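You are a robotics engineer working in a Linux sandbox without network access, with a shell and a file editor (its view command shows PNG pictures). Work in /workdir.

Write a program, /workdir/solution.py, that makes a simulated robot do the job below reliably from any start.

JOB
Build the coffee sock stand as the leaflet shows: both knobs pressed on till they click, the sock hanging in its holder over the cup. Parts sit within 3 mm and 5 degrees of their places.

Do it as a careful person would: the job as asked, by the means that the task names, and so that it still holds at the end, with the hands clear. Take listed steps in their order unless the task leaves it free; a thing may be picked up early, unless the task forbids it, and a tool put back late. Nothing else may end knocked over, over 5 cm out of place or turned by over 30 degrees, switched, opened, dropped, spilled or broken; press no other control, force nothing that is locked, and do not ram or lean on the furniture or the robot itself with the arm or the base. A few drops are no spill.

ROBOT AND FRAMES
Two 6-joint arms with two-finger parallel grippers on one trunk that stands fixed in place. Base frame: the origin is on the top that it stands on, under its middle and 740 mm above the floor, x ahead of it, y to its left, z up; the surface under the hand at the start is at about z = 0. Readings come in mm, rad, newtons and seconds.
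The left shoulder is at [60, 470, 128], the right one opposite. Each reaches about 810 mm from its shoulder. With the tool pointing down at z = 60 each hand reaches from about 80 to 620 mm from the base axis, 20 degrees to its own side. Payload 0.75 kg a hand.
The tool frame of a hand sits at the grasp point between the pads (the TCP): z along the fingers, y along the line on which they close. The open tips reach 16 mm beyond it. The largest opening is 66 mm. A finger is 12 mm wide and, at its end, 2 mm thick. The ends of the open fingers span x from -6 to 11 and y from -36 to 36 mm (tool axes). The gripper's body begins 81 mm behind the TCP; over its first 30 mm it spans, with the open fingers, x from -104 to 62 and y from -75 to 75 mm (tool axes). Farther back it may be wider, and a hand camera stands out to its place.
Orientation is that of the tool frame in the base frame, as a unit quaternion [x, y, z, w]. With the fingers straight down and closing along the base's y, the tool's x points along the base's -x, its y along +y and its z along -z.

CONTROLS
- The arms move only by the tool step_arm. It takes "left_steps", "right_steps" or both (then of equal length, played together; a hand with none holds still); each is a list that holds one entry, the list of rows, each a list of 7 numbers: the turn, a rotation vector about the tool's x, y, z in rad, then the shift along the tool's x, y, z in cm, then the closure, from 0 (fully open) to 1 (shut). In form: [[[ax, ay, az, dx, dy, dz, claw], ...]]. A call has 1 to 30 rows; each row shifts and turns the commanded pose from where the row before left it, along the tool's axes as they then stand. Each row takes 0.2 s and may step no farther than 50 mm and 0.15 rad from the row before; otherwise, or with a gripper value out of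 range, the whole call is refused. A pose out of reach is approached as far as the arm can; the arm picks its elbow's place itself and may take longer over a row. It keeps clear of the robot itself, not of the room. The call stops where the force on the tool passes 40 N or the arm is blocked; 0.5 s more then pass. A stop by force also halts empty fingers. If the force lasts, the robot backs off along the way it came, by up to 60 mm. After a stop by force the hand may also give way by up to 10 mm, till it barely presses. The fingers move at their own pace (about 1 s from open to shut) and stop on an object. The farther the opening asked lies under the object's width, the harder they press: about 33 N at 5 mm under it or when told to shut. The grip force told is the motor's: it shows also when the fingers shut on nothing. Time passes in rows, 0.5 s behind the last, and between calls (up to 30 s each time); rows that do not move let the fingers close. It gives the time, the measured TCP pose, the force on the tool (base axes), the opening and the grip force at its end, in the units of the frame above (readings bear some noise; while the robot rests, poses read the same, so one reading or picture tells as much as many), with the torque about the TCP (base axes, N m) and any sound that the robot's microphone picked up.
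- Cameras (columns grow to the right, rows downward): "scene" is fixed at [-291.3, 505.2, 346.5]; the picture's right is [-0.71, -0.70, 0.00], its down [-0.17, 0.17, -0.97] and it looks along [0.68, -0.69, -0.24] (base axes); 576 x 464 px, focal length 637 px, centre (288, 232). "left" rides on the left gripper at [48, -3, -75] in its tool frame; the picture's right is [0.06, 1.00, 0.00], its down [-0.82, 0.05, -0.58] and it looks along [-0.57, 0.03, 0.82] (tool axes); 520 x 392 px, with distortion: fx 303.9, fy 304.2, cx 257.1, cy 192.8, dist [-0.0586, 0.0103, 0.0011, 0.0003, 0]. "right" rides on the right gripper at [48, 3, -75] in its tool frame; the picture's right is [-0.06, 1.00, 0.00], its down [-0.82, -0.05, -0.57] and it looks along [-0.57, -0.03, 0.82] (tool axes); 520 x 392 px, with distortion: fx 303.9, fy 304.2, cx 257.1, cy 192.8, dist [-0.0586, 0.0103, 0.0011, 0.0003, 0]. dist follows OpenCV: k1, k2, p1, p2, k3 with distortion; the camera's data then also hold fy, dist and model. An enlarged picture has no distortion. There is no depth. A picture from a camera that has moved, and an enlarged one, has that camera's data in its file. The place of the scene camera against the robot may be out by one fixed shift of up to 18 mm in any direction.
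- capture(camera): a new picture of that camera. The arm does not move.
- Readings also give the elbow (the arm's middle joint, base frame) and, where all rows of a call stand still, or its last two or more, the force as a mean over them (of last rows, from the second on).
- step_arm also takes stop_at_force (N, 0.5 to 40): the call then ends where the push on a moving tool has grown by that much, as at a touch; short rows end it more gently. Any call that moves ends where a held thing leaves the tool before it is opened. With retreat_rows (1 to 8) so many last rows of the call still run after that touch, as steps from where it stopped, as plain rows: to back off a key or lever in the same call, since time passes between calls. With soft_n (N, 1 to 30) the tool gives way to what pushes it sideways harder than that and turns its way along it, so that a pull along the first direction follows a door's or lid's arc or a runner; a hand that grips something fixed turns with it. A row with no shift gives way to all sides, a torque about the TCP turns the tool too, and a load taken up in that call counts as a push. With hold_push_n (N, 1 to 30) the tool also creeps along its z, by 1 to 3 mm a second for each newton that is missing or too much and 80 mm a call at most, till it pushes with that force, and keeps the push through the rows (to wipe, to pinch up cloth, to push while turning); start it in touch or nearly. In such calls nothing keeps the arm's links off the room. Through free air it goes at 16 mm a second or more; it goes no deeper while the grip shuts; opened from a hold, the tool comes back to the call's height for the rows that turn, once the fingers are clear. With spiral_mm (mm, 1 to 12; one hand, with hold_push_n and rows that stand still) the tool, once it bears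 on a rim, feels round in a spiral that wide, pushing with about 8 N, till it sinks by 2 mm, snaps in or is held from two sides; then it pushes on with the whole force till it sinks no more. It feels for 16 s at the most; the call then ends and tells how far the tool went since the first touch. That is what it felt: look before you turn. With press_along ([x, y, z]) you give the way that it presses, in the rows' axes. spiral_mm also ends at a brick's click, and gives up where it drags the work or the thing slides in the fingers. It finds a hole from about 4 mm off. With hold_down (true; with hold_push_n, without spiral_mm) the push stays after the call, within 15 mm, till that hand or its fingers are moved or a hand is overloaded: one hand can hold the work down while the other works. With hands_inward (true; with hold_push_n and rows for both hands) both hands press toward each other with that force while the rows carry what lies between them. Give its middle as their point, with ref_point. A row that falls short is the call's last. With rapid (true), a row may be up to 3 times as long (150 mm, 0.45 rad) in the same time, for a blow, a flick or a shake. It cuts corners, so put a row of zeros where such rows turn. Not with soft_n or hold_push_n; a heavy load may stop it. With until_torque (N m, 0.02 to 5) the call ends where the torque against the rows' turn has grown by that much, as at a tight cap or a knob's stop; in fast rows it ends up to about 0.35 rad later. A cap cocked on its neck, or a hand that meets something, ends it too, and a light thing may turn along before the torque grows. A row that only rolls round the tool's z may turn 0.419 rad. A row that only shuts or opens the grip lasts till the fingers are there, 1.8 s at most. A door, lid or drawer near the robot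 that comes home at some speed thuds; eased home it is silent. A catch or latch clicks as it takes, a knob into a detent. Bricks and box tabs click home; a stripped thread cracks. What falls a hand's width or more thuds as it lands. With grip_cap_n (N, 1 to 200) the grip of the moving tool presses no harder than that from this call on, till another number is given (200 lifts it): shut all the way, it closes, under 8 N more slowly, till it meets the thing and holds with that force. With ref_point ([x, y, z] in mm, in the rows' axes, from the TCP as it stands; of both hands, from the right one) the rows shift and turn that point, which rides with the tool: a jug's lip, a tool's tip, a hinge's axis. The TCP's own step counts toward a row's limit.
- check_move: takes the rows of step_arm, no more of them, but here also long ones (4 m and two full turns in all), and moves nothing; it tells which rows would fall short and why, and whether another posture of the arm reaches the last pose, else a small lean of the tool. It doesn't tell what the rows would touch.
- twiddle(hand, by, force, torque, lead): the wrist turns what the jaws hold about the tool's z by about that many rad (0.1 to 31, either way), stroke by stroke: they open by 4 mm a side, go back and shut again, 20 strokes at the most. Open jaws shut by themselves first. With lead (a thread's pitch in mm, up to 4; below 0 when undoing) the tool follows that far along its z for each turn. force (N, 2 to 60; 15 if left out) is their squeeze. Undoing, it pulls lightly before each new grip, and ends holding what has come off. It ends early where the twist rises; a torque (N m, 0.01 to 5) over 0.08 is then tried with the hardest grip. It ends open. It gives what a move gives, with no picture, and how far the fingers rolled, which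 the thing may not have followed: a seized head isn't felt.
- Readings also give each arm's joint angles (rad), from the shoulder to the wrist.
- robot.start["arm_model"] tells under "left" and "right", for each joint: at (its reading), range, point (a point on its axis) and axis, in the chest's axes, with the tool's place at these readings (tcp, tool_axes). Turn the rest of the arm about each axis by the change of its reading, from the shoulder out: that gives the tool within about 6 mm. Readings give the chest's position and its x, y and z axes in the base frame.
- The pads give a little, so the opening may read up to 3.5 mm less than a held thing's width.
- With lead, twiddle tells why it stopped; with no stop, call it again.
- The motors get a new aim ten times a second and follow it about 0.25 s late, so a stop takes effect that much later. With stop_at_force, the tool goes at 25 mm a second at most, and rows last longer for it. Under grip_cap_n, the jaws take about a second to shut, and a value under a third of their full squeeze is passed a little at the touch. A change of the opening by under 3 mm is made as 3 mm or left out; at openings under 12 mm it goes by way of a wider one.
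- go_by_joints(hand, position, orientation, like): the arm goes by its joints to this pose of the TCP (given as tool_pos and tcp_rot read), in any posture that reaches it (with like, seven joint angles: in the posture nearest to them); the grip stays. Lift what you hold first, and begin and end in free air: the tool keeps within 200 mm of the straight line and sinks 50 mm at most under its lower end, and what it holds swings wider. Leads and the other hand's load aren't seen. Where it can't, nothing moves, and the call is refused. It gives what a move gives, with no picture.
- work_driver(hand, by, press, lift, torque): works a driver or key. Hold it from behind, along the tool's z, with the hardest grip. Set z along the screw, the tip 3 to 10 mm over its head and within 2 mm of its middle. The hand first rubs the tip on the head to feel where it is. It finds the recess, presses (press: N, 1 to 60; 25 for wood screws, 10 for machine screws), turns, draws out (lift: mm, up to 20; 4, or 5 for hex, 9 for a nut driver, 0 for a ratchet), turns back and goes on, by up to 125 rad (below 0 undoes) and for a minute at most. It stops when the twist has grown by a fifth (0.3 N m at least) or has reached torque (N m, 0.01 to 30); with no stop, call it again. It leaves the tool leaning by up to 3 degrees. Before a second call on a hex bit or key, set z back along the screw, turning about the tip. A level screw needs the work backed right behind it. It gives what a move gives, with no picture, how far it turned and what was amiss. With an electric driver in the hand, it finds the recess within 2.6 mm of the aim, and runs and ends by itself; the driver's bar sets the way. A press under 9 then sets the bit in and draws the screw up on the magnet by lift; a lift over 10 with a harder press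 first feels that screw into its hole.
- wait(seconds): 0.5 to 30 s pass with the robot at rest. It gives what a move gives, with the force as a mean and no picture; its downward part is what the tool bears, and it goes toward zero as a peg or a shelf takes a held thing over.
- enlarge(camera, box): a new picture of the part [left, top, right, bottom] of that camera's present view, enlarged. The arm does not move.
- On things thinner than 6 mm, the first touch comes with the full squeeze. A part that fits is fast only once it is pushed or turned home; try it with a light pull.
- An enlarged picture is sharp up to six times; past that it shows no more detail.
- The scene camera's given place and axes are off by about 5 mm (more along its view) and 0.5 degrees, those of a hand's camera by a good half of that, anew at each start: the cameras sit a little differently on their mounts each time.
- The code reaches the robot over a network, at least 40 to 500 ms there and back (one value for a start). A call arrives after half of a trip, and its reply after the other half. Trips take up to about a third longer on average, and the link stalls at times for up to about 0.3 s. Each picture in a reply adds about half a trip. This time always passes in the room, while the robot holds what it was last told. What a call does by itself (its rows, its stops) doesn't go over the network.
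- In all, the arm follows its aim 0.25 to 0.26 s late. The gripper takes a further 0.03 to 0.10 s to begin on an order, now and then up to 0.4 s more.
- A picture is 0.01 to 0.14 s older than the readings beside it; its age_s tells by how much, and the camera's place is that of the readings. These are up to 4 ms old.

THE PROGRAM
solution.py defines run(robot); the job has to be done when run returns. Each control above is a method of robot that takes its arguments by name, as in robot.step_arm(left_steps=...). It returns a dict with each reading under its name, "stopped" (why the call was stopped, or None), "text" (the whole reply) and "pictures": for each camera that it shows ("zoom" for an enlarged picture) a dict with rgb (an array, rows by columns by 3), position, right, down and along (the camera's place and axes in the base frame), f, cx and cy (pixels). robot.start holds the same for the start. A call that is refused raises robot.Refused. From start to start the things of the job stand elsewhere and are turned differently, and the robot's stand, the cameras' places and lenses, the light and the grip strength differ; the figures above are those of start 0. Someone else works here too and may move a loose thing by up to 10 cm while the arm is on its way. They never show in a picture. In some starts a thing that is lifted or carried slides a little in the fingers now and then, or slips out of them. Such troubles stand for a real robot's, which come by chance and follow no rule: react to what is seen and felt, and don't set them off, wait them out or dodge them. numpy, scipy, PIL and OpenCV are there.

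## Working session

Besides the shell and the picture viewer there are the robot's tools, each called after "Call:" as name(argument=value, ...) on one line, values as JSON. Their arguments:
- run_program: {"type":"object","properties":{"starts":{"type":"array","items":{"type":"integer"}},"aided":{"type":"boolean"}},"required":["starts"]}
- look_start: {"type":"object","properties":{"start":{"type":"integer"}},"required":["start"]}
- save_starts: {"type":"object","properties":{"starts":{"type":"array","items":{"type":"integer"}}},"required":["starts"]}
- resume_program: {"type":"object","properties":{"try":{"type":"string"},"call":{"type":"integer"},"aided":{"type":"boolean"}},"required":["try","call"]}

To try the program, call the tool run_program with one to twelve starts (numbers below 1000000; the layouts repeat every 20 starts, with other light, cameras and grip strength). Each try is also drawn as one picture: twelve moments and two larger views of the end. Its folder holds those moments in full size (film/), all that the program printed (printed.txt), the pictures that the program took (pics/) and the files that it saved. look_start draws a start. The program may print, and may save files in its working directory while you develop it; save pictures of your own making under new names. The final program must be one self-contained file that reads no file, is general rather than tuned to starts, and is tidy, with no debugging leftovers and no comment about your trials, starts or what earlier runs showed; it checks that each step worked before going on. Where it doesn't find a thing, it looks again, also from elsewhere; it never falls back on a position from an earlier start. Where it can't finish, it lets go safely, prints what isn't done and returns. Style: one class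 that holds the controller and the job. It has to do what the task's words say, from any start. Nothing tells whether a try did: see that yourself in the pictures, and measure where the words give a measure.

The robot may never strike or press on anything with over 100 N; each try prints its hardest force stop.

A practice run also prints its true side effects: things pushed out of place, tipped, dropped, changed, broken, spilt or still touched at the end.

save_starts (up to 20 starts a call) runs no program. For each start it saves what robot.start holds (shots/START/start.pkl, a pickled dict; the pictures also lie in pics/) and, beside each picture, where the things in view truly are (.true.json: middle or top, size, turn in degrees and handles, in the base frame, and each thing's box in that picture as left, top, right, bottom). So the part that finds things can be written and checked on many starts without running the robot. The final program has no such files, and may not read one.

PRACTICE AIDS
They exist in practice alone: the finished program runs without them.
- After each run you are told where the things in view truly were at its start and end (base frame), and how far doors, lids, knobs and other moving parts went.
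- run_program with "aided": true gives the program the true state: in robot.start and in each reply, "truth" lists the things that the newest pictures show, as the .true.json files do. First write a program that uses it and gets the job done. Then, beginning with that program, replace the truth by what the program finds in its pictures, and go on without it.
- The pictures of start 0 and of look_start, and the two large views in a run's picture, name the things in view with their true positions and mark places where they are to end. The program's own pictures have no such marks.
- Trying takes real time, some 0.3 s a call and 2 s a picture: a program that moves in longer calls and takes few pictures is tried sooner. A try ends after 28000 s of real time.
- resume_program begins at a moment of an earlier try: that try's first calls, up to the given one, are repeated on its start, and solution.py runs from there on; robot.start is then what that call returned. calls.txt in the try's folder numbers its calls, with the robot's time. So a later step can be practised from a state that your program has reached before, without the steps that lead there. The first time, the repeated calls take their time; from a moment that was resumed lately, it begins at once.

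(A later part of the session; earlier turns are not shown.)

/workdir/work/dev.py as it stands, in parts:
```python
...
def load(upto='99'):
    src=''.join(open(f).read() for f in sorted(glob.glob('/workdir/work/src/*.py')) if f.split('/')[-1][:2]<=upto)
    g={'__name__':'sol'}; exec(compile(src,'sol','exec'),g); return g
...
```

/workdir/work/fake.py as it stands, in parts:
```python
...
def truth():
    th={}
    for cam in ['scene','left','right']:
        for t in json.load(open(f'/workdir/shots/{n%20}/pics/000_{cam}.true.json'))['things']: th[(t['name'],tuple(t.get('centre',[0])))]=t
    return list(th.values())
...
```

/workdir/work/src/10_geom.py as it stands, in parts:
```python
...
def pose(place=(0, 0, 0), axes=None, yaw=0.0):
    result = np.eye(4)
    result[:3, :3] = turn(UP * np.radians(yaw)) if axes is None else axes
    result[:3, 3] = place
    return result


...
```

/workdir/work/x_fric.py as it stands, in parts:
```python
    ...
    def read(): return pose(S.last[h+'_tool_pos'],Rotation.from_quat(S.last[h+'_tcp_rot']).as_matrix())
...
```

Call:
run_program(starts=[100,101,103,104,105,106,107,108,109,110,111,112], aided=true)

```text
start 100: the program ran to its end; ended at 585 s after 424 calls; force stops 0; side effects: none; picture: runs/026_start100/film.png
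truly, at the start (base frame, mm): sock stand base middle [334.0, -108.0, 18.0], turned -91.0 degrees; turned post middle [350.0, 195.0, 121.0], turned -90.0 degrees; turned post middle [350.0, 120.0, 121.0], turned -90.0 degrees; sock holder middle [236.0, -350.0, 26.0], turned -86.0 degrees; coffee sock middle [350.0, -330.0, 71.0], turned -86.0 degrees; little enamel cup middle [276.0, 79.0, 39.0], turned -95.0 degrees; post knob middle [225.0, 205.0, 24.0], turned -90.0 degrees; post knob middle [283.0, 205.0, 24.0], turned -90.0 degrees; post board middle [290.0, 140.0, 15.0], turned -90.0 degrees; sock board middle [291.0, -346.0, 55.0], turned -86.0 degrees; sock stand leaflet middle [576.0, -15.0, 133.0], turned -85.0 degrees
truly, at the end (base frame, mm): sock stand base middle [239.0, -101.0, 18.0], turned -157.0 degrees; turned post middle [170.0, -130.0, 121.0], turned -128.0 degrees; turned post middle [308.0, -72.0, 121.0], turned -157.0 degrees; sock holder middle [239.0, -101.0, 211.0], turned 23.0 degrees; coffee sock middle [265.0, -123.0, 178.0], turned -41.0 degrees; little enamel cup middle [251.0, -112.0, 59.0], turned -47.0 degrees; post knob middle [308.0, -72.0, 231.0], turned 128.0 degrees; post knob middle [170.0, -130.0, 231.0], turned 112.0 degrees; sock board middle [291.0, -346.0, 55.0], turned -86.0 degrees; post board middle [290.0, 140.0, 15.0], turned -90.0 degrees
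solution.py:1758: RuntimeWarning: invalid value encountered in arcsin
  d=lambda T:'az %.0f dip %.0f'%(heading(T[:3,2]),np.degrees(np.arcsin(-T[2,2])))

start 101: the program ran to its end; ended at 722 s after 540 calls; force stops 0; side effects: none; picture: runs/026_start101/film.png
truly, at the start (base frame, mm): sock stand base middle [222.0, -8.0, 18.0], turned -174.0 degrees; turned post middle [298.0, 239.0, 121.0], turned -90.0 degrees; turned post middle [298.0, 164.0, 121.0], turned -90.0 degrees; sock holder middle [199.0, -292.0, 26.0], turned -79.0 degrees; coffee sock middle [310.0, -260.0, 71.0], turned -79.0 degrees; little enamel cup middle [193.0, 141.0, 39.0], turned -90.0 degrees; post knob middle [173.0, 249.0, 24.0], turned -90.0 degrees; post knob middle [231.0, 249.0, 24.0], turned -90.0 degrees; post board middle [238.0, 184.0, 15.0], turned -90.0 degrees; sock board middle [253.0, -282.0, 55.0], turned -79.0 degrees; sock stand leaflet middle [518.0, 76.0, 133.0], turned -95.0 degrees
truly, at the end (base frame, mm): sock stand base middle [241.0, -48.0, 18.0], turned -162.0 degrees; turned post middle [169.0, -71.0, 121.0], turned -134.0 degrees; turned post middle [312.0, -25.0, 121.0], turned -148.0 degrees; sock holder middle [240.0, -48.0, 211.0], turned 18.0 degrees; coffee sock middle [264.0, -73.0, 178.0], turned -47.0 degrees; little enamel cup middle [254.0, -60.0, 59.0], turned -48.0 degrees; post knob middle [312.0, -25.0, 231.0], turned 18.0 degrees; post knob middle [169.0, -71.0, 231.0], turned 126.0 degrees; sock board middle [253.0, -282.0, 55.0], turned -79.0 degrees; post board middle [238.0, 184.0, 15.0], turned -90.0 degrees; sock stand leaflet middle [518.0, 76.0, 133.0], turned -95.0 degrees
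Mishap: no way to take the knob to its place
Mishap: no way to take the knob to its place
Mishap: no way to take the knob to its place

start 103: the program ran to its end; ended at 754 s after 580 calls; force stops 1, the hardest at 42 N; side effects: none; picture: runs/026_start103/film.png
truly, at the start (base frame, mm): sock stand base middle [370.0, -61.0, 18.0], turned 157.0 degrees; turned post middle [405.0, 237.0, 121.0], turned -95.0 degrees; turned post middle [399.0, 162.0, 121.0], turned -95.0 degrees; sock holder middle [295.0, -300.0, 26.0], turned -90.0 degrees; coffee sock middle [410.0, -289.0, 71.0], turned -90.0 degrees; little enamel cup middle [278.0, 119.0, 39.0], turned -124.0 degrees; post knob middle [281.0, 256.0, 24.0], turned -95.0 degrees; post knob middle [312.0, 211.0, 24.0], turned -159.0 degrees; post board middle [341.0, 186.0, 15.0], turned -95.0 degrees; sock board middle [350.0, -300.0, 55.0], turned -90.0 degrees; sock stand leaflet middle [642.0, 42.0, 133.0], turned -84.0 degrees
truly, at the end (base frame, mm): sock stand base middle [239.0, -60.0, 18.0], turned -168.0 degrees; turned post middle [166.0, -76.0, 121.0], turned -156.0 degrees; turned post middle [313.0, -44.0, 121.0], turned -159.0 degrees; sock holder middle [240.0, -60.0, 211.0], turned 12.0 degrees; coffee sock middle [260.0, -88.0, 178.0], turned -52.0 degrees; little enamel cup middle [252.0, -73.0, 59.0], turned -52.0 degrees; post knob middle [166.0, -76.0, 231.0], turned -8.0 degrees; post knob middle [313.0, -44.0, 231.0], turned 46.0 degrees; sock board middle [348.0, -301.0, 55.0], turned -90.0 degrees; post board middle [341.0, 186.0, 15.0], turned -94.0 degrees
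Mishap: the right arm was stopped: stopped in row 10 (right hand): the held thing left the tool; the commanded pose is now the measured one
Mishap: the left arm was stopped: stopped in row 3 (left hand): the force on the tool passed its limit at 42 N (the readings are from after the stop); the commanded pose is now the measured one

start 104: the program ran to its end; ended at 737 s after 527 calls; force stops 0; side effects: none; picture: runs/026_start104/film.png
truly, at the start (base frame, mm): sock stand base middle [270.0, -47.0, 18.0], turned -89.0 degrees; turned post middle [350.0, 245.0, 121.0], turned -90.0 degrees; turned post middle [350.0, 170.0, 121.0], turned -90.0 degrees; sock holder middle [242.0, -306.0, 26.0], turned -85.0 degrees; coffee sock middle [355.0, -285.0, 71.0], turned -85.0 degrees; little enamel cup middle [273.0, 126.0, 39.0], turned -54.0 degrees; post knob middle [225.0, 255.0, 24.0], turned -90.0 degrees; post knob middle [283.0, 225.0, 24.0], turned 134.0 degrees; post board middle [290.0, 190.0, 15.0], turned -90.0 degrees; sock board middle [297.0, -301.0, 55.0], turned -85.0 degrees; sock stand leaflet middle [596.0, -35.0, 133.0], turned -97.0 degrees
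truly, at the end (base frame, mm): sock stand base middle [244.0, -56.0, 18.0], turned -161.0 degrees; turned post middle [173.0, -80.0, 121.0], turned -133.0 degrees; turned post middle [315.0, -31.0, 121.0], turned -158.0 degrees; sock holder middle [244.0, -56.0, 211.0], turned 19.0 degrees; coffee sock middle [269.0, -79.0, 178.0], turned -45.0 degrees; little enamel cup middle [257.0, -68.0, 59.0], turned -46.0 degrees; post knob middle [173.0, -80.0, 231.0], turned 6.0 degrees; post knob middle [315.0, -31.0, 231.0], turned -115.0 degrees; sock board middle [296.0, -301.0, 55.0], turned -85.0 degrees; post board middle [290.0, 190.0, 15.0], turned -90.0 degrees
Mishap: the right arm was stopped: stopped in row 26 (right hand): the held thing left the tool; the commanded pose is now the measured one

start 105: the program ran to its end; ended at 1507 s after 1251 calls; force stops 1, the hardest at 40 N; side effects: none; picture: runs/026_start105/film.png
truly, at the start (base frame, mm): sock stand base middle [339.0, -23.0, 18.0], turned -171.0 degrees; turned post middle [400.0, 245.0, 121.0], turned -90.0 degrees; turned post middle [400.0, 170.0, 121.0], turned -90.0 degrees; sock holder middle [297.0, -302.0, 26.0], turned -89.0 degrees; coffee sock middle [412.0, -289.0, 71.0], turned -89.0 degrees; little enamel cup middle [295.0, 146.0, 39.0], turned -90.0 degrees; post knob middle [275.0, 255.0, 24.0], turned -90.0 degrees; post knob middle [328.0, 241.0, 24.0], turned 39.0 degrees; post board middle [340.0, 190.0, 15.0], turned -90.0 degrees; sock board middle [352.0, -301.0, 55.0], turned -89.0 degrees; sock stand leaflet middle [636.0, -96.0, 133.0], turned -95.0 degrees
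truly, at the end (base frame, mm): sock stand base middle [239.0, -52.0, 18.0], turned -159.0 degrees; turned post middle [170.0, -79.0, 121.0], turned -147.0 degrees; turned post middle [309.0, -25.0, 121.0], turned -169.0 degrees; sock holder middle [239.0, -52.0, 211.0], turned 21.0 degrees; coffee sock middle [265.0, -76.0, 178.0], turned -43.0 degrees; little enamel cup middle [253.0, -63.0, 59.0], turned -45.0 degrees; post knob middle [170.0, -79.0, 231.0], turned 6.0 degrees; post knob middle [309.0, -25.0, 231.0], turned 156.0 degrees; sock board middle [352.0, -301.0, 55.0], turned -89.0 degrees; post board middle [341.0, 186.0, 15.0], turned -90.0 degrees
Mishap: the knob does not go into its place
Mishap: the left arm was stopped: stopped in row 1 (left hand): the force on the tool passed its limit at 40 N (the readings are from after the stop); the commanded pose is now the measured one
Mishap: the knob does not go into its place

start 106: the program ran to its end; ended at 1074 s after 925 calls; force stops 0; side effects: none; picture: runs/026_start106/film.png
truly, at the start (base frame, mm): sock stand base middle [277.0, -52.0, 18.0], turned -38.0 degrees; turned post middle [358.0, 238.0, 121.0], turned -90.0 degrees; turned post middle [358.0, 163.0, 121.0], turned -90.0 degrees; sock holder middle [255.0, -304.0, 26.0], turned -87.0 degrees; coffee sock middle [370.0, -286.0, 71.0], turned -87.0 degrees; little enamel cup middle [253.0, 139.0, 39.0], turned -90.0 degrees; post knob middle [232.0, 230.0, 24.0], turned 113.0 degrees; post knob middle [313.0, 189.0, 24.0], turned -106.0 degrees; post board middle [298.0, 183.0, 15.0], turned -90.0 degrees; sock board middle [310.0, -301.0, 55.0], turned -87.0 degrees; sock stand leaflet middle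 [630.0, -16.0, 133.0], turned -78.0 degrees
truly, at the end (base frame, mm): sock stand base middle [238.0, -58.0, 18.0], turned 19.0 degrees; turned post middle [167.0, -81.0, 121.0], turned -131.0 degrees; turned post middle [309.0, -34.0, 121.0], turned -141.0 degrees; sock holder middle [238.0, -58.0, 211.0], turned 19.0 degrees; coffee sock middle [262.0, -83.0, 178.0], turned -45.0 degrees; little enamel cup middle [252.0, -70.0, 59.0], turned -46.0 degrees; post knob middle [167.0, -81.0, 231.0], turned -41.0 degrees; post knob middle [309.0, -34.0, 231.0], turned 156.0 degrees; sock board middle [310.0, -301.0, 55.0], turned -87.0 degrees; post board middle [298.0, 183.0, 15.0], turned -90.0 degrees
Mishap: the post does not go into its place
Mishap: the post does not go into its place
Mishap: no way to take the knob to its place

start 107: the program ran to its end; ended at 792 s after 541 calls; force stops 0; side effects: none; picture: runs/026_start107/film.png
truly, at the start (base frame, mm): sock stand base middle [351.0, -73.0, 18.0], turned 21.0 degrees; turned post middle [400.0, 245.0, 121.0], turned -90.0 degrees; turned post middle [400.0, 170.0, 121.0], turned -90.0 degrees; sock holder middle [295.0, -300.0, 26.0], turned -90.0 degrees; coffee sock middle [410.0, -289.0, 71.0], turned -90.0 degrees; little enamel cup middle [272.0, 138.0, 39.0], turned -108.0 degrees; post knob middle [275.0, 255.0, 24.0], turned -90.0 degrees; post knob middle [357.0, 203.0, 24.0], turned -75.0 degrees; post board middle [340.0, 190.0, 15.0], turned -90.0 degrees; sock board middle [350.0, -300.0, 55.0], turned -90.0 degrees; sock stand leaflet middle [648.0, -99.0, 133.0], turned -74.0 degrees
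truly, at the end (base frame, mm): sock stand base middle [241.0, -55.0, 18.0], turned 14.0 degrees; turned post middle [169.0, -73.0, 121.0], turned -154.0 degrees; turned post middle [314.0, -37.0, 121.0], turned -152.0 degrees; sock holder middle [242.0, -55.0, 211.0], turned 14.0 degrees; coffee sock middle [263.0, -82.0, 178.0], turned -49.0 degrees; little enamel cup middle [253.0, -67.0, 59.0], turned -50.0 degrees; post knob middle [169.0, -73.0, 231.0], turned 111.0 degrees; post knob middle [315.0, -37.0, 231.0], turned -152.0 degrees; sock board middle [350.0, -300.0, 55.0], turned -90.0 degrees; post board middle [340.0, 190.0, 15.0], turned -90.0 degrees

start 108: the program ran to its end; ended at 787 s after 604 calls; force stops 0; side effects: none; picture: runs/026_start108/film.png
truly, at the start (base frame, mm): sock stand base middle [278.0, -46.0, 18.0], turned 58.0 degrees; turned post middle [350.0, 245.0, 121.0], turned -90.0 degrees; turned post middle [350.0, 170.0, 121.0], turned -90.0 degrees; sock holder middle [244.0, -289.0, 26.0], turned -90.0 degrees; coffee sock middle [359.0, -278.0, 71.0], turned -90.0 degrees; little enamel cup middle [262.0, 168.0, 39.0], turned 105.0 degrees; post knob middle [225.0, 255.0, 24.0], turned -90.0 degrees; post knob middle [283.0, 255.0, 24.0], turned -90.0 degrees; sock board middle [299.0, -289.0, 55.0], turned -90.0 degrees; post board middle [290.0, 190.0, 15.0], turned -90.0 degrees; sock stand leaflet middle [630.0, -11.0, 133.0], turned -91.0 degrees
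truly, at the end (base frame, mm): sock stand base middle [244.0, -51.0, 18.0], turned 26.0 degrees; turned post middle [176.0, -84.0, 121.0], turned -125.0 degrees; turned post middle [311.0, -18.0, 121.0], turned -155.0 degrees; sock holder middle [243.0, -51.0, 211.0], turned -154.0 degrees; coffee sock middle [269.0, -73.0, 178.0], turned -38.0 degrees; little enamel cup middle [258.0, -60.0, 59.0], turned -37.0 degrees; post knob middle [311.0, -18.0, 231.0], turned 27.0 degrees; post knob middle [176.0, -85.0, 232.0], turned 100.0 degrees; sock board middle [299.0, -289.0, 55.0], turned -90.0 degrees; post board middle [290.0, 190.0, 15.0], turned -90.0 degrees

start 109: the program ran to its end; ended at 2625 s after 2054 calls; force stops 5, the hardest at 40 N; side effects: none; picture: runs/026_start109/film.png
truly, at the start (base frame, mm): sock stand base middle [315.0, -45.0, 18.0], turned 137.0 degrees; turned post middle [400.0, 245.0, 121.0], turned -90.0 degrees; turned post middle [400.0, 170.0, 121.0], turned -90.0 degrees; sock holder middle [306.0, -313.0, 26.0], turned -80.0 degrees; coffee sock middle [417.0, -281.0, 71.0], turned -80.0 degrees; little enamel cup middle [295.0, 146.0, 39.0], turned -90.0 degrees; post knob middle [354.0, 144.0, 24.0], turned -4.0 degrees; post knob middle [305.0, 250.0, 24.0], turned 105.0 degrees; post board middle [340.0, 190.0, 15.0], turned -90.0 degrees; sock board middle [360.0, -303.0, 55.0], turned -80.0 degrees; sock stand leaflet middle [645.0, -43.0, 133.0], turned -81.0 degrees
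truly, at the end (base frame, mm): sock stand base middle [238.0, -69.0, 18.0], turned -162.0 degrees; turned post middle [167.0, -92.0, 121.0], turned -150.0 degrees; turned post middle [309.0, -46.0, 121.0], turned -140.0 degrees; sock holder middle [238.0, -70.0, 211.0], turned 18.0 degrees; coffee sock middle [260.0, -96.0, 178.0], turned -47.0 degrees; little enamel cup middle [252.0, -79.0, 59.0], turned -42.0 degrees; post knob middle [310.0, -46.0, 231.0], turned -116.0 degrees; post knob middle [167.0, -92.0, 231.0], turned -176.0 degrees; sock board middle [360.0, -303.0, 55.0], turned -80.0 degrees; post board middle [341.0, 193.0, 15.0], turned -91.0 degrees
Mishap: the knob does not go into its place
Mishap: the knob does not go into its place
Mishap: the knob does not go into its place
Mishap: the knob does not go into its place
Mishap: the knob does not go into its place
Mishap: the knob does not go into its place
Mishap: the left arm was stopped: stopped in row 2 (left hand): the force on the tool passed its limit at 40 N (the readings are from after the stop); the commanded pose is now the measured one
Mishap: the knob does not go into its place

start 110: the program ran to its end; ended at 1906 s after 1148 calls; force stops 0; side effects: none; picture: runs/026_start110/film.png
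truly, at the start (base frame, mm): sock stand base middle [273.0, -11.0, 18.0], turned -29.0 degrees; turned post middle [350.0, 295.0, 121.0], turned -90.0 degrees; turned post middle [350.0, 220.0, 121.0], turned -90.0 degrees; sock holder middle [221.0, -289.0, 26.0], turned -87.0 degrees; coffee sock middle [351.0, -297.0, 68.0], turned 78.0 degrees; little enamel cup middle [245.0, 196.0, 39.0], turned -90.0 degrees; post knob middle [235.0, 277.0, 24.0], turned -77.0 degrees; post knob middle [283.0, 305.0, 24.0], turned -90.0 degrees; post board middle [290.0, 240.0, 15.0], turned -90.0 degrees; sock board middle [276.0, -286.0, 55.0], turned -87.0 degrees; sock stand leaflet middle [607.0, 101.0, 133.0], turned -91.0 degrees
truly, at the end (base frame, mm): sock stand base middle [244.0, -21.0, 18.0], turned 17.0 degrees; turned post middle [173.0, -43.0, 121.0], turned -137.0 degrees; turned post middle [316.0, 2.0, 121.0], turned -143.0 degrees; sock holder middle [245.0, -20.0, 211.0], turned 17.0 degrees; coffee sock middle [322.0, -420.0, 23.0], turned -85.0 degrees; little enamel cup middle [257.0, -33.0, 59.0], turned -48.0 degrees; post knob middle [173.0, -43.0, 231.0], turned 143.0 degrees; post knob middle [316.0, 2.0, 231.0], turned 17.0 degrees; sock board middle [274.0, -286.0, 55.0], turned -87.0 degrees; post board middle [290.0, 240.0, 15.0], turned -90.0 degrees
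Mishap: not found: sock
Mishap: not found: sock
Mishap: not found: sock
Mishap: not found: sock
Mishap: not found: sock
Mishap: not found: sock
Mishap: not found: sock
Mishap: not found: sock
Mishap: not found: sock

start 111: the program ran to its end; ended at 1668 s after 1009 calls; force stops 0; side effects: none; picture: runs/026_start111/film.png
truly, at the start (base frame, mm): sock stand base middle [269.0, -121.0, 18.0], turned 12.0 degrees; turned post middle [352.0, 182.0, 121.0], turned -89.0 degrees; turned post middle [354.0, 107.0, 121.0], turned -89.0 degrees; sock holder middle [230.0, -351.0, 26.0], turned -91.0 degrees; coffee sock middle [345.0, -341.0, 71.0], turned -91.0 degrees; little enamel cup middle [277.0, 63.0, 39.0], turned -88.0 degrees; post knob middle [227.0, 190.0, 24.0], turned -89.0 degrees; post knob middle [306.0, 163.0, 24.0], turned 32.0 degrees; post board middle [294.0, 126.0, 15.0], turned -89.0 degrees; sock board middle [285.0, -352.0, 55.0], turned -91.0 degrees; sock stand leaflet middle [582.0, -131.0, 133.0], turned -110.0 degrees
truly, at the end (base frame, mm): sock stand base middle [239.0, -105.0, 18.0], turned 19.0 degrees; turned post middle [168.0, -130.0, 121.0], turned -130.0 degrees; turned post middle [310.0, -81.0, 121.0], turned -173.0 degrees; sock holder middle [239.0, -105.0, 211.0], turned 19.0 degrees; coffee sock middle [264.0, -129.0, 178.0], turned -45.0 degrees; little enamel cup middle [252.0, -115.0, 59.0], turned -45.0 degrees; post knob middle [168.0, -130.0, 231.0], turned 127.0 degrees; post knob middle [310.0, -80.0, 231.0], turned -99.0 degrees; sock board middle [285.0, -352.0, 55.0], turned -90.0 degrees; post board middle [294.0, 126.0, 15.0], turned -89.0 degrees
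Mishap: the holder is not seen well
Mishap: the holder is not seen well
Mishap: the holder is not seen well
Mishap: the holder is not seen well
Mishap: the holder is not seen well
solution.py:1758: RuntimeWarning: invalid value encountered in arcsin
  d=lambda T:'az %.0f dip %.0f'%(heading(T[:3,2]),np.degrees(np.arcsin(-T[2,2])))

start 112: the program ran to its end; ended at 840 s after 580 calls; force stops 0; side effects: none; picture: runs/026_start112/film.png
truly, at the start (base frame, mm): sock stand base middle [310.0, -87.0, 18.0], turned -180.0 degrees; turned post middle [400.0, 245.0, 121.0], turned -90.0 degrees; turned post middle [400.0, 170.0, 121.0], turned -90.0 degrees; sock holder middle [314.0, -322.0, 26.0], turned -77.0 degrees; coffee sock middle [423.0, -285.0, 71.0], turned -77.0 degrees; little enamel cup middle [295.0, 146.0, 39.0], turned -90.0 degrees; post knob middle [284.0, 231.0, 24.0], turned 83.0 degrees; post knob middle [373.0, 121.0, 24.0], turned -58.0 degrees; post board middle [340.0, 190.0, 15.0], turned -90.0 degrees; sock board middle [367.0, -310.0, 55.0], turned -77.0 degrees; sock stand leaflet middle [647.0, -89.0, 133.0], turned -96.0 degrees
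truly, at the end (base frame, mm): sock stand base middle [251.0, -75.0, 18.0], turned -162.0 degrees; turned post middle [180.0, -98.0, 121.0], turned -148.0 degrees; turned post middle [323.0, -51.0, 121.0], turned -149.0 degrees; sock holder middle [252.0, -74.0, 211.0], turned 18.0 degrees; coffee sock middle [276.0, -100.0, 178.0], turned -46.0 degrees; little enamel cup middle [264.0, -86.0, 59.0], turned -47.0 degrees; post knob middle [180.0, -98.0, 231.0], turned -33.0 degrees; post knob middle [323.0, -51.0, 231.0], turned -166.0 degrees; sock board middle [367.0, -310.0, 55.0], turned -77.0 degrees; post board middle [340.0, 190.0, 15.0], turned -90.0 degrees
truly, parts that move: brown mailer right outer wall turns from 90 (shut) to 0 (open) degrees: 0 at the start, 0 to 0 on the way, 0 at the end
Mishap: the knob is no longer where it was
```

```bash
cd /workdir/work; cat > ev.py <<'EOF'
"""python ev.py RUN : end errors from the last truths (aided runs) + retries"""
import sys,glob,pickle,re,numpy as np
def d(a): a=np.radians(a); return np.array([np.cos(a),np.sin(a)])
for run in sorted(glob.glob('/workdir/runs/%s*'%sys.argv[1])):
    log=open(run+'/log.txt').read(); last={}
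    for n,tr in pickle.load(open(run+'/truth.pkl','rb')):
        names={t['name'] for t in tr}
        for nm in names:
            l=[t for t in tr if t['name']==nm and 'centre' in t]
            if len(l)>=len(last.get(nm,[])) : last[nm]=l
    out=''
    if last:
        b=last['sock stand base'][0]; y=(b['yaw']+90)%180-90; c=np.array(b['centre'][:2])
        for nm,off in (('little enamel cup',18.5),('coffee sock',33.5)):
            t=last[nm][0]; out+=' %s %.1f/%+.0f/t%d'%(nm[-4:],np.linalg.norm(t['centre'][:2]-off*d(t['yaw'])-c),(t['yaw']-y+65+180)%360-180,t['tilt'])
    marks=[(int(a),int(b)) for a,b in re.findall(r'SAVED (\d+) call (\d+)',log)]; end=int(re.findall(r'#(\d+) ',log)[-1])
    per={}
    for (a,b),(_,e) in zip(marks,marks[1:]+[(0,end)]): per.setdefault(a,[]).append(e-b)
    print(run[-8:],'DONE' if '\nDONE' in log else 'NOT ',out,'| sv',marks[0][1] if marks else '-',' '.join('%s:%s'%('b p1 p2 cup h k1 k2 s'.split()[k],'+'.join(map(str,v))) for k,v in per.items()))
EOF
python ev.py 026
```

```text
start100 DONE   cup 2.6/-5/t0 sock 0.7/+1/t0 | sv 41 b:33+4 p1:51 p2:43 cup:42 h:49 k1:52 k2:56 s:53
start101 DONE   cup 1.9/-1/t0 sock 0.5/+0/t0 | sv 57 b:42+4 p1:47 p2:51 cup:44 h:66 k1:8+7+7+75 k2:87 s:45
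start103 DONE   cup 2.3/+1/t0 sock 1.6/+1/t0 | sv 38 b:28+36+4 p1:95 p2:49 cup:20+42 h:61 k1:92 k2:57 s:46+12
start104 DONE   cup 1.3/+0/t0 sock 1.5/+1/t0 | sv 41 b:27+35+4 p1:53 p2:55 cup:42 h:72 k1:88 k2:62 s:48
start105 DONE   cup 2.3/-1/t0 sock 1.9/+1/t0 | sv 56 b:34+4 p1:70 p2:123 cup:44 h:101 k1:238+143+251+11+51 k2:65 s:48+12
start106 DONE   cup 1.7/+0/t0 sock 1.3/+1/t0 | sv 38 b:38+26+4 p1:174+181+44 p2:117 cup:44 h:86 k1:64 k2:8+54 s:47
start107 DONE   cup 2.2/+1/t0 sock 1.7/+2/t0 | sv 71 b:40+4 p1:64 p2:55 cup:44 h:68 k1:69 k2:60 s:54+12
start108 DONE   cup 2.3/+2/t0 sock 2.0/+1/t0 | sv 57 b:37+4 p1:58 p2:84 cup:49+12 h:83 k1:55 k2:104 s:61
start109 DONE   cup 2.4/+5/t0 sock 2.6/+0/t0 | sv 54 b:27+27+4 p1:54 p2:48 cup:43+12 h:51 k1:238+223+201+13+60 k2:251+185+173+50+230+12+56 s:42
start110 NOT    cup 1.9/+0/t0 sock 373.3/-37/t75 | sv 57 b:38+4 p1:77 p2:46 cup:43 h:68 k1:48 k2:83 s:27+85+71+74+72+71+72+70+72+70
start111 DONE   cup 3.1/+1/t0 sock 1.3/+1/t0 | sv 47 b:34+4 p1:76 p2:113 cup:44+12 h:56+84+72+85+85+147 k1:60 k2:48 s:42
start112 DONE   cup 2.6/+0/t0 sock 2.0/+1/t0 | sv 39 b:39+4 p1:51 p2:115 cup:46 h:57 k1:59 k2:14+99 s:45+12
```

```bash
cd /workdir/runs; cat > ../work/v.sh <<'EOF'
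# usage: v.sh RUN FROM TO [grep pattern] -> log between two call numbers
awk -v a=$2 -v b=$3 '{if(match($0,/^ *#[0-9]+/)){n=substr($0,RSTART,RLENGTH); gsub(/[ #]/,"",n); c=n+0} if(c>=a&&c<=b)print}' /workdir/runs/$1/log.txt | sed -E "s/ su-1 \[0\. 0\. 0\.\] \[0\. 0\. 0\.\]//; s/'//g; s/ t[0-9]+ ([lr]) / \1 /; s/; the commanded pose.*//; s/ \[\(stops so far[^]]*\]//; s/\[ +/[/g; s/  +/ /g" | grep -E "${4:-.}" | cut -c1-${W:-150}
EOF
grep SAVED 026_start109/log.txt | tr '\n' ' '; grep "PLAN knob" 026_start109/log.txt; grep -E "MISFIT knob" 026_start109/log.txt | sed -E "s/[a-z':,{}]//g" | awk '{printf "%s|", $0}' | cut -c1-1500
```

```text
=== SAVED 0 call 54 === SAVED 0 call 81 === SAVED 0 call 108 === SAVED 1 call 112 === SAVED 2 call 166 === SAVED 3 call 214 === SAVED 3 call 257 === SAVED 4 call 269 === SAVED 5 call 320 === SAVED 5 call 558 === SAVED 5 call 781 === SAVED 5 call 982 === SAVED 5 call 995 === SAVED 6 call 1055 === SAVED 6 call 1306 === SAVED 6 call 1491 === SAVED 6 call 1664 === SAVED 6 call 1714 === SAVED 6 call 1944 === SAVED 6 call 1956 === SAVED 7 call 2012 PLAN knob left cost 4.7 az 59 dip 60 [-1.1 -0.8  1.3  0.5  1.4 -2.2] az -71 dip 60 [-1.1 -1.   0.9 -0.1  1.1  0.2] 0.5s
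PLAN knob left cost 4.9 az 59 dip 60 [-1.1 -0.8  1.3  0.5  1.4 -2.2] az -71 dip 60 [-1.1 -1.   0.9 -0.1  1.1  0.2] 0.5s
PLAN knob left cost 4.8 az 90 dip 60 [-0.9 -1.   1.7  0.3  1.4 -2.6] az -86 dip 60 [-1.4 -1.   0.9 -0.1  1.2  0.2] 0.4s
PLAN knob left cost 5.0 az -165 dip 60 [-0.5 -1.   1.7 -0.4  1.3  2.5] az -86 dip 60 [-1.4 -1.   0.9 -0.1  1.1  0.2] 0.4s
MISFIT   1.1  15.6  1.3  0.0 [ 0.1  1.1 15.6]|MISFIT   1.8  5.0  1.8  0.0 [1.8 0.4 5. ]|MISFIT   2.3  23.4  3.8  0.0 [-0.7  2.2 23.4]|MISFIT   1.2  13.7  3.6  0.0 [ 1.2 -0.4 13.7]|MISFIT   1.3  15.9  1.0  0.0 [ 1.2  0.4 15.9]|MISFIT   3.9  14.1  0.4  0.0 [ 2.4 -3.1 14.1]|MISFIT   0.1  16.6  1.3  0.0 [ 0.1  0.1 16.6]|MISFIT   2.4  7.0  1.6  0.0 [ 0.8 -2.3  7. ]|MISFIT   1.4  19.9  0.4  0.0 [-1.   1.  19.9]|MISFIT   1.4  3.3  1.3  0.0 [-0.6 -1.3  3.3]|MISFIT   1.3  20.6  0.6  0.0 [-0.4  1.2 20.6]|MISFIT   0.3  4.6  1.4  0.0 [-0.2  0.2  4.6]|MISFIT   1.6  19.0  0.0  0.0 [-0.6  1.5 19. ]|MISFIT   2.2  5.5  1.0  0.0 [ 0.6 -2.1  5.5]|MISFIT   1.0  19.6  0.5  0.0 [-0.4  1.  19.6]|MISFIT   1.7  3.9  1.2  0.0 [ 0.6 -1.6  3.9]|MISFIT   0.7  19.3  0.2  0.0 [-0.4  0.6 19.3]|MISFIT   0.4  4.0  2.0  0.0 [-0.3 -0.1  4. ]|MISFIT   1.6  20.5  0.6  0.0 [-0.1  1.6 20.5]|MISFIT   0.6  5.6  1.4  0.0 [ 0.6 -0.1  5.6]|MISFIT   1.0  19.6  0.5  0.0 [-0.1  1.  19.6]|MISFIT   1.3  6.4  1.8  0.0 [ 1.  -0.8  6.4]|MISFIT   1.6  22.2  0.4  0.0 [-0.6  1.5 22.2]|MISFIT   0.7  6.7  1.5  0.0 [0.1 0.7 6.7]|MISFIT   0.9  18.2  0.6  0.0 [ 0.   0.9 18.2]|MISFIT   2.1  6.3  1.9  0.0 [ 1.9 -1.   6.3]|MISFIT   1.2  22.2  0.4  0.0 [-0.3  1.2 22.2]|MISFIT   1.9  5.8  1.1  0.0 [ 1.7 -0.8  5.8]|MISFIT   0.2  14.0  0.4  0.0 [-0.2  0.1 14. ]|MISFIT   0.5  7.8  1.4  0.0 [-0.3 -0.3  7.8]|MISFIT   1.4  20.6  0.3  0.0 [-0.7  1.2 20.6]|MISFIT   1.3  6.2  1.2  0.0 [ 1.3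 -0.4  6.2]|MISFIT   1.7  21.9  0.3  0.0 [-1.2  1.2 21.9]|MI
```

```bash
cd /workdir/work; sh v.sh 026_start109 345 392 "sink|press|relax|R knob|R post|MISFIT|glide" ; echo; sh v.sh 026_start109 1030 1055 "sink|press|relax|R knob|R post|MISFIT|glide"
```

```text
#347 R post ok s0.71 n56 sl8 su13 [0.2 1.7 -0.1] [-3.3 -0.5 -1.3] -> (309.2 -47.3 29.0) y-56.5 t0.2 T(310 -46 121 -149 0)
 #349 l 5 glide [308.2 -42.6 263.1] lag [4 9 6 -9 -7 4] F [1 -2 4] w 24.8 
#351 R post ok s0.69 n53 sl4 su22 [0.1 1.1 -0. ] [-3.3 1.7 0.1] -> (309.0 -47.0 29.2) y-56.9 t0.1 T(310 -46 121 -149 0)
#351 R knob ok s0.96 n64 sl4 su18 [1.8 0.7 0.1] [-1.1 4.4 1.7] -> (309.0 -47.2 243.6) y-115.6 t0.5 T(310 -46 257 -120 2)
#361 R knob ok s0.94 n66 sl5 su1 [-0.1 0.5 0.1] [1.6 2.4 -0.4] -> (309.5 -46.0 231.6) y-115.8 t1.3 T(311 -45 244 -120 2)
MISFIT knob {beside: 1.1, over: 15.6, lean: 1.3, spin: 0.0} [0.1 1.1 15.6]
 #362 l 4 sink [309.6 -41.8 249.4] lag [2 18 -13 -6 10 3] F [2 -2 3] w 24.8 
 #363 l 4 sink [309.6 -42.7 241.5] lag [2 16 -13 -4 6 3] F [-2 5 0] w 24.8 
#364 R knob ok s0.84 n61 sl5 su2 [-1.3 0.9 0.3] [0.9 1. -0.3] -> (311.2 -46.7 221.0) y-115.4 t1.8 T(312 -46 234 -120 2)
MISFIT knob {beside: 1.8, over: 5.0, lean: 1.8, spin: 0.0} [1.8 0.4 5. ]
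 #365 l 3 press [309.4 -41.7 240. ] lag [2 21 -3 -8 6 1] F [-5 9 1] w 24.8 
 #366 l 3 press [309.1 -41.9 240. ] lag [2 31 -2 -9 16 1] F [-2 5 7] w 24.8 
 #367 l 3 press [307.6 -40.8 239. ] lag [3 38 2 -8 12 0] F [-3 7 8] w 24.8 
 #368 l 3 press [308. -41.8 236.1] lag [5 44 2 -12 19 0] F [-4 7 10] w 23.3 
 #369 l 3 press [307.6 -41. 235.3] lag [7 52 5 -16 19 2] F [-1 0 16] w 23.3 
 #370 l 3 press [307.9 -41.5 236.2] lag [6 61 10 -11 22 -2] F [-1 3 19] w 23.3 
 #371 l 3 press [308.4 -39.4 235.6] lag [3 69 15 -10 14 -1] F [-4 9 17] w 23.3 
 #372 l 3 press [308.9 -40.5 235.4] lag [3 74 24 -13 12 -1] F [-5 11 19] w 23.3 
 #373 l 3 press [308.9 -40.4 235.4] lag [2 83 27 -13 14 -1] F [-4 11 21] w 23.3 
 #374 l 3 press [308.6 -40.7 236. ] lag [2 97 22 -14 25 -1] F [-2 7 28] w 23.3 
 #375 l 3 press [308.2 -39.8 236.2] lag [2 111 18 -18 31 -1] F [-4 11 29] w 23.3 
 #376 l 3 relax [308.8 -40.3 235.9] lag [2 7 7 -5 4 -3] F [4 -10 13] w 23.3 
 #377 l 3 relax [308.6 -39.9 236.9] lag [2 9 5 -3 2 -3] F [-2 5 2] w 23.3 
 #378 l 6 glide [310.3 -44.7 260.9] lag [0 -32 -2 -9 -8 6] F [2 -4 -1] w 23.3 
#380 R post ok s0.85 n66 sl3 su16 [-0.5 -0.1 0. ] [1.4 -0.3 0.2] -> (309.0 -47.1 29.2) y-58.3 t0.1 T(310 -46 121 -149 0)
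 #382 l 2 glide [306.8 -42.7 259.1] lag [4 -34 10 -12 -5 0] F [4 -14 5] w 23.3 
#384 R post ok s0.67 n52 sl3 su9 [-0. 0.9 0. ] [-2.2 0.9 -0. ] -> (308.9 -46.9 29.3) y-58.2 t0.1 T(310 -46 121 -149 0)
#384 R knob FAIL s0.80 n47 sl3 su36 [-3.6 -1.2 0.2] [0.1 1.8 2.3] -> (309.0 -48.0 240.1) y-116.2 t0.2 T(310 -44 255 -102 4)
#384 R knob ok s0.81 n47 sl14 su1 [-5.5 -0.5 0. ] [-1.4 0.3 2.4] -> (307.8 -47.5 242.6) y-116.4 t5.1 T(310 -44 255 -102 4)
#388 R knob ok s0.85 n50 sl8 su1 [1.8 0.4 -0. ] [-0.1 0.8 -0.5] -> (308.5 -45.0 239.7) y-116.8 t3.8 T(310 -42 252 -103 4)
MISFIT knob {beside: 2.3, over: 23.4, lean: 3.8, spin: 0.0} [-0.7 2.2 23.4]
 #389 l 4 sink [308.6 -39.7 254.4] lag [2 1 2 -9 -2 5] F [-2 6 -2] w 23.3 
 #390 l 4 sink [308.7 -40. 254.7] lag [2 12 2 -9 0 5] F [0 -1 3] w 23.3 
 #391 l 4 sink [309.9 -40.7 246.4] lag [0 8 2 -7 -3 5] F [-2 5 0] w 23.3 
 #392 l 4 sink [310.5 -41.3 245.6] lag [0 17 2 -9 0 5] F [-4 8 0] w 23.3 

#1035 R knob ok s1.00 n75 sl4 su1 [0.7 -1. -0. ] [0.5 0.7 0.1] -> (309.5 -46.4 232.0) y-131.2 t0.6 T(310 -46 245 -119 1)
MISFIT knob {beside: 0.7, over: 16.0, lean: 0.6, spin: 0.0} [-0.2 0.6 16. ]
 #1036 l 4 sink [308. -41.8 251.2] lag [-4 8 -4 8 -1 -7] F [2 -5 3] w 24.1 
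 #1037 l 4 sink [308.6 -41.8 248.8] lag [-4 14 -4 5 -2 -7] F [-1 3 0] w 24.1 
 #1038 l 4 sink [308.7 -42.5 240.9] lag [-4 11 -2 6 -9 -7] F [-6 11 -6] w 24.1 
#1039 R knob ok s0.91 n72 sl5 su1 [-0.3 0. 0. ] [0.6 0.4 -0.8] -> (310.0 -46.3 219.8) y-131.2 t1.9 T(310 -46 233 -119 2)
MISFIT knob {beside: 0.8, over: 3.8, lean: 1.9, spin: 0.0} [0.3 0.7 3.8]
 #1040 l 3 press [309.9 -42.4 240.2] lag [-4 18 5 7 2 -7] F [1 0 5] w 24.1 
 #1041 l 3 press [308.9 -41.1 238.8] lag [-5 24 10 9 2 -9] F [4 -7 14] w 23.7 
 #1042 l 3 press [308.6 -40.1 238.2] lag [-4 34 9 7 6 -2] F [-3 7 8] w 23.7 
 #1043 l 3 press [308.4 -39.5 237.6] lag [-5 44 9 11 7 -5] F [-2 1 13] w 23.7 
 #1044 l 3 press [308.3 -39.5 237.3] lag [-3 54 9 7 10 -6] F [-4 9 12] w 23.3 
 #1045 l 3 press [309.1 -40.2 236.6] lag [-4 61 13 10 12 -8] F [-5 8 15] w 23.3 [(heard, snap), (stops so far, 3, the hardest at 40 N)] 
 #1046 l 3 relax [308.1 -39.3 236. ] lag [-2 9 5 5 -4 -4] F [-2 4 1] w 23.3 
 #1047 l 3 relax [307.7 -38.5 236.6] lag [-2 9 8 3 -10 -4] F [-3 5 -1] w 23.3 
 #1049 l 7 glide [302.1 -15.5 281.3] lag [-3 -28 1 3 -8 -7] F [0 0 -5] w 44.0 
#1050 R post ok s0.77 n44 sl3 su5 [-0.3 -0. -0. ] [0.7 0. -0.1] -> (309.5 -46.2 29.0) y-59.3 t0.3 T(310 -46 121 -140 0)
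#1051 R knob ok s0.91 n83 sl8 su2 [0.7 -1.5 -0. ] [0.4 0.9 1.8] -> (309.7 -46.7 217.8) y-131.5 t0.9 T(310 -46 231 -116 0)
MISFIT knob {beside: 0.4, over: 1.9, lean: 0.9, spin: 0.0} [0. 0.4 1.9]
```

```bash
cd /workdir/work; grep -E "PLAN post" ../runs/026_start106/log.txt; sh v.sh 026_start106 118 160 "sink|relax|post|base|MISFIT|glide|settle"
```

```text
PLAN post left cost 0.3 az 1 dip 55 [-1.  -1.4  1.6  0.6  1.1 -1.3] az -71 dip 55 [-1.1 -1.1  1.2 -0.1  0.9  0.2] 0.1s
PLAN post left cost 0.0 az -44 dip 55 [-0.6 -1.7  1.9 -0.1  0.7  0.2] az -86 dip 55 [-1.3 -1.1  1.2 -0.1  0.9  0.2] 0.1s
 #118 l 2 settle [339.9 167.8 219.5] lag [3 15 4 -2 -4 2] F [0 1 3] w 49.9 
 #119 l 5 glide [350.6 165.7 204.4] lag [4 14 6 -4 -3 3] F [-1 0 3] w 49.9 
 #120 l 2 settle [351.9 166.5 202.4] lag [4 14 6 -2 -3 4] F [1 -1 3] w 49.9 
 #122 l 3 relax [352.7 166.6 201.7] lag [2 9 5 -2 -1 4] F [0 -3 5] w 25.7 
 #123 l 7 glide [352.6 166.6 236.7] lag [0 -21 -12 2 3 -1] F [0 1 -6] w 25.4 
 #124 l 2 glide [352.2 167.4 244.8] lag [1 -21 -14 1 -2 1] F [0 0 -6] w 25.4 
#125 L post ok s0.82 n116 sl20 su4 [-0.4 1.4 -0. ] [-1.1 -1.2 -2. ] -> (353.2 166.5 71.8) y0.4 t1.0 T(359 163 165 -90 1)
#128 L post ok s0.64 n90 sl8 su3 [-1.4 -0.8 -0.1] [2.5 -4.5 0.2] -> (313.6 -34.4 83.1) y-55.6 t1.9 T(313 -36 175 -146 3)
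#131 R base ok s0.84 n412 sl9 su2 [0.6 -0. -0.5] [1. 0.6 0.1] -> (239.6 -54.1 0.0) y-161.1 t0.3 T(238 -58 18 19 0)
 #132 l 4 glide [308.5 -26.6 235.4] lag [5 8 15 -12 -14 7] F [0 -2 3] w 25.4 
#133 L post ok s0.68 n127 sl5 su4 [-0.9 -0.8 -0. ] [1.7 -1.8 1.1] -> (312.1 -31.6 62.9) y-56.2 t0.8 T(311 -34 154 -147 1)
#134 R base FAIL s0.83 n398 sl4 su36 [0.1 -0. -0. ] [-0.3 -0.7 -1.1] -> (239.6 -54.1 0.0) y-161.1 t0.3 T(238 -58 18 19 0)
#134 R base ok s0.82 n396 sl19 su0 [0.1 0. -0. ] [-0.4 -0.8 -0.9] -> (239.0 -55.3 -0.3) y-161.1 t0.2 T(238 -58 18 19 0)
#134 R post ok s0.84 n157 sl11 su3 [0.7 -0.8 0.1] [0.2 -2.5 0.9] -> (313.2 -32.2 62.5) y-56.3 t1.0 T(311 -34 154 -147 1)
 #135 l 3 settle [307.6 -26.5 224.7] lag [4 8 7 -6 -5 0] F [1 -3 2] w 25.4 
 #136 l 2 settle [307.4 -26.7 224.5] lag [4 8 6 -5 -3 2] F [1 -4 2] w 25.4 
#137 R post ok s0.90 n179 sl6 su7 [1.3 -0.8 0.1] [-1.7 -3.9 3.4] -> (310.5 -31.7 52.1) y-56.5 t0.6 T(310 -34 143 -147 1)
MISFIT post {beside: 1.5, over: 22.5, lean: 0.6, spin: 0.0} [1. -1.3 22.5]
 #138 l 4 sink [307.4 -27.6 222. ] lag [4 13 6 -5 -3 2] F [1 -1 2] w 25.4 
 #139 l 4 sink [307.5 -27.9 219.8] lag [4 22 2 -5 2 0] F [0 -2 5] w 25.4 
 #140 l 4 sink [308.9 -28.4 219.2] lag [2 31 2 -5 7 0] F [-2 3 8] w 25.4 
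#141 R post ok s0.88 n181 sl6 su11 [1.7 -0.2 0.1] [-3.3 -1.3 3.8] -> (310.6 -30.3 47.4) y-56.7 t0.5 T(311 -34 139 -146 0)
MISFIT post {beside: 1.0, over: 18.0, lean: 0.5, spin: 0.0} [1.1 0.2 18. ]
MISFIT post {beside: 1.0, over: 18.0, lean: 0.5, spin: 0.0} [1.1 0.2 18. ]
 #142 l 3 relax [308. -28.6 219.7] lag [4 9 4 -8 0 7] F [3 -6 5] w 25.4 
 #143 l 5 glide [307.2 -26.5 234.3] lag [3 -18 -15 -4 1 1] F [-2 3 -5] w 25.4 
#144 L post ok s0.70 n99 sl5 su2 [-0.4 0.2 0. ] [-0.3 -1.4 -1. ] -> (307.5 -26.4 62.0) y-56.4 t1.2 T(310 -31 153 -146 1)
#145 R base ok s0.82 n392 sl4 su0 [0. -0.1 -0.1] [0.4 0.9 -0.8] -> (238.7 -54.7 -0.8) y-161.1 t0.3 T(238 -58 18 19 0)
 #146 l 2 glide [309.8 -28.4 230.3] lag [-2 -27 4 1 -8 -6] F [5 -11 4] w 25.4 
#147 L post ok s0.65 n125 sl4 su2 [-0.6 -0.4 -0. ] [0.8 -1. 0.6] -> (311.9 -31.3 57.9) y-55.9 t0.1 T(313 -34 149 -146 0)
#148 R base ok s0.84 n397 sl3 su0 [0. -0. -0.] [0.3 0.6 -0.5] -> (238.9 -54.6 -0.9) y-161.1 t0.3 T(238 -58 18 19 0)
#148 R post ok s0.87 n168 sl6 su0 [0.3 -0.2 0. ] [-0.2 -1. 0.6] -> (312.2 -31.5 57.9) y-56.0 t0.1 T(313 -34 149 -146 0)
 #149 l 2 settle [308.3 -29.2 230.2] lag [-3 -27 4 1 -8 1] F [3 -6 -1] w 25.4 
 #150 l 2 settle [308.3 -29.2 230.2] lag [-3 -27 4 1 -8 1] F [3 -4 -2] w 25.4 
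 #151 l 2 settle [307.7 -29.9 229.1] lag [1 -27 -1 -8 -1 1] F [6 -11 2] w 25.4 
 #152 l 2 settle [307.4 -29.3 227.4] lag [1 -27 0 -8 -1 1] F [5 -12 2] w 25.4 
#153 R post ok s0.85 n168 sl5 su1 [-0.2 -0.1 -0. ] [-0.3 -1.5 1. ] -> (310.5 -32.3 55.5) y-56.0 t0.4 T(311 -35 146 -146 0)
 #154 l 2 settle [305.9 -28.3 226.6] lag [1 -27 0 -2 -3 -1] F [2 -6 -1] w 25.4 
 #155 l 3 settle [306.3 -29.4 227.3] lag [1 -27 0 -2 -9 3] F [4 -9 1] w 25.4 
 #156 l 3 settle [307.5 -28.6 226.4] lag [1 -27 -3 -4 -7 -2] F [2 -4 -2] w 25.4 
#157 R post ok s0.86 n170 sl5 su1 [0.3 -0.2 0. ] [-1. -1.7 1.6] -> (310.1 -31.2 54.4) y-55.7 t0.3 T(311 -33 145 -146 0)
MISFIT post {beside: 1.2, over: 25.5, lean: 0.3, spin: 0.0} [0.4 -1.1 25.5]
 #158 l 4 sink [307.8 -29.8 227.5] lag [1 2 -3 -4 0 -1] F [-1 1 0] w 25.4 
 #159 l 4 sink [307.8 -29.8 227.5] lag [1 13 -3 -4 0 -1] F [1 0 2] w 25.4 
 #160 l 4 sink [307.9 -30.1 220.9] lag [1 14 -5 -4 -2 -1] F [-3 6 0] w 25.4 
```

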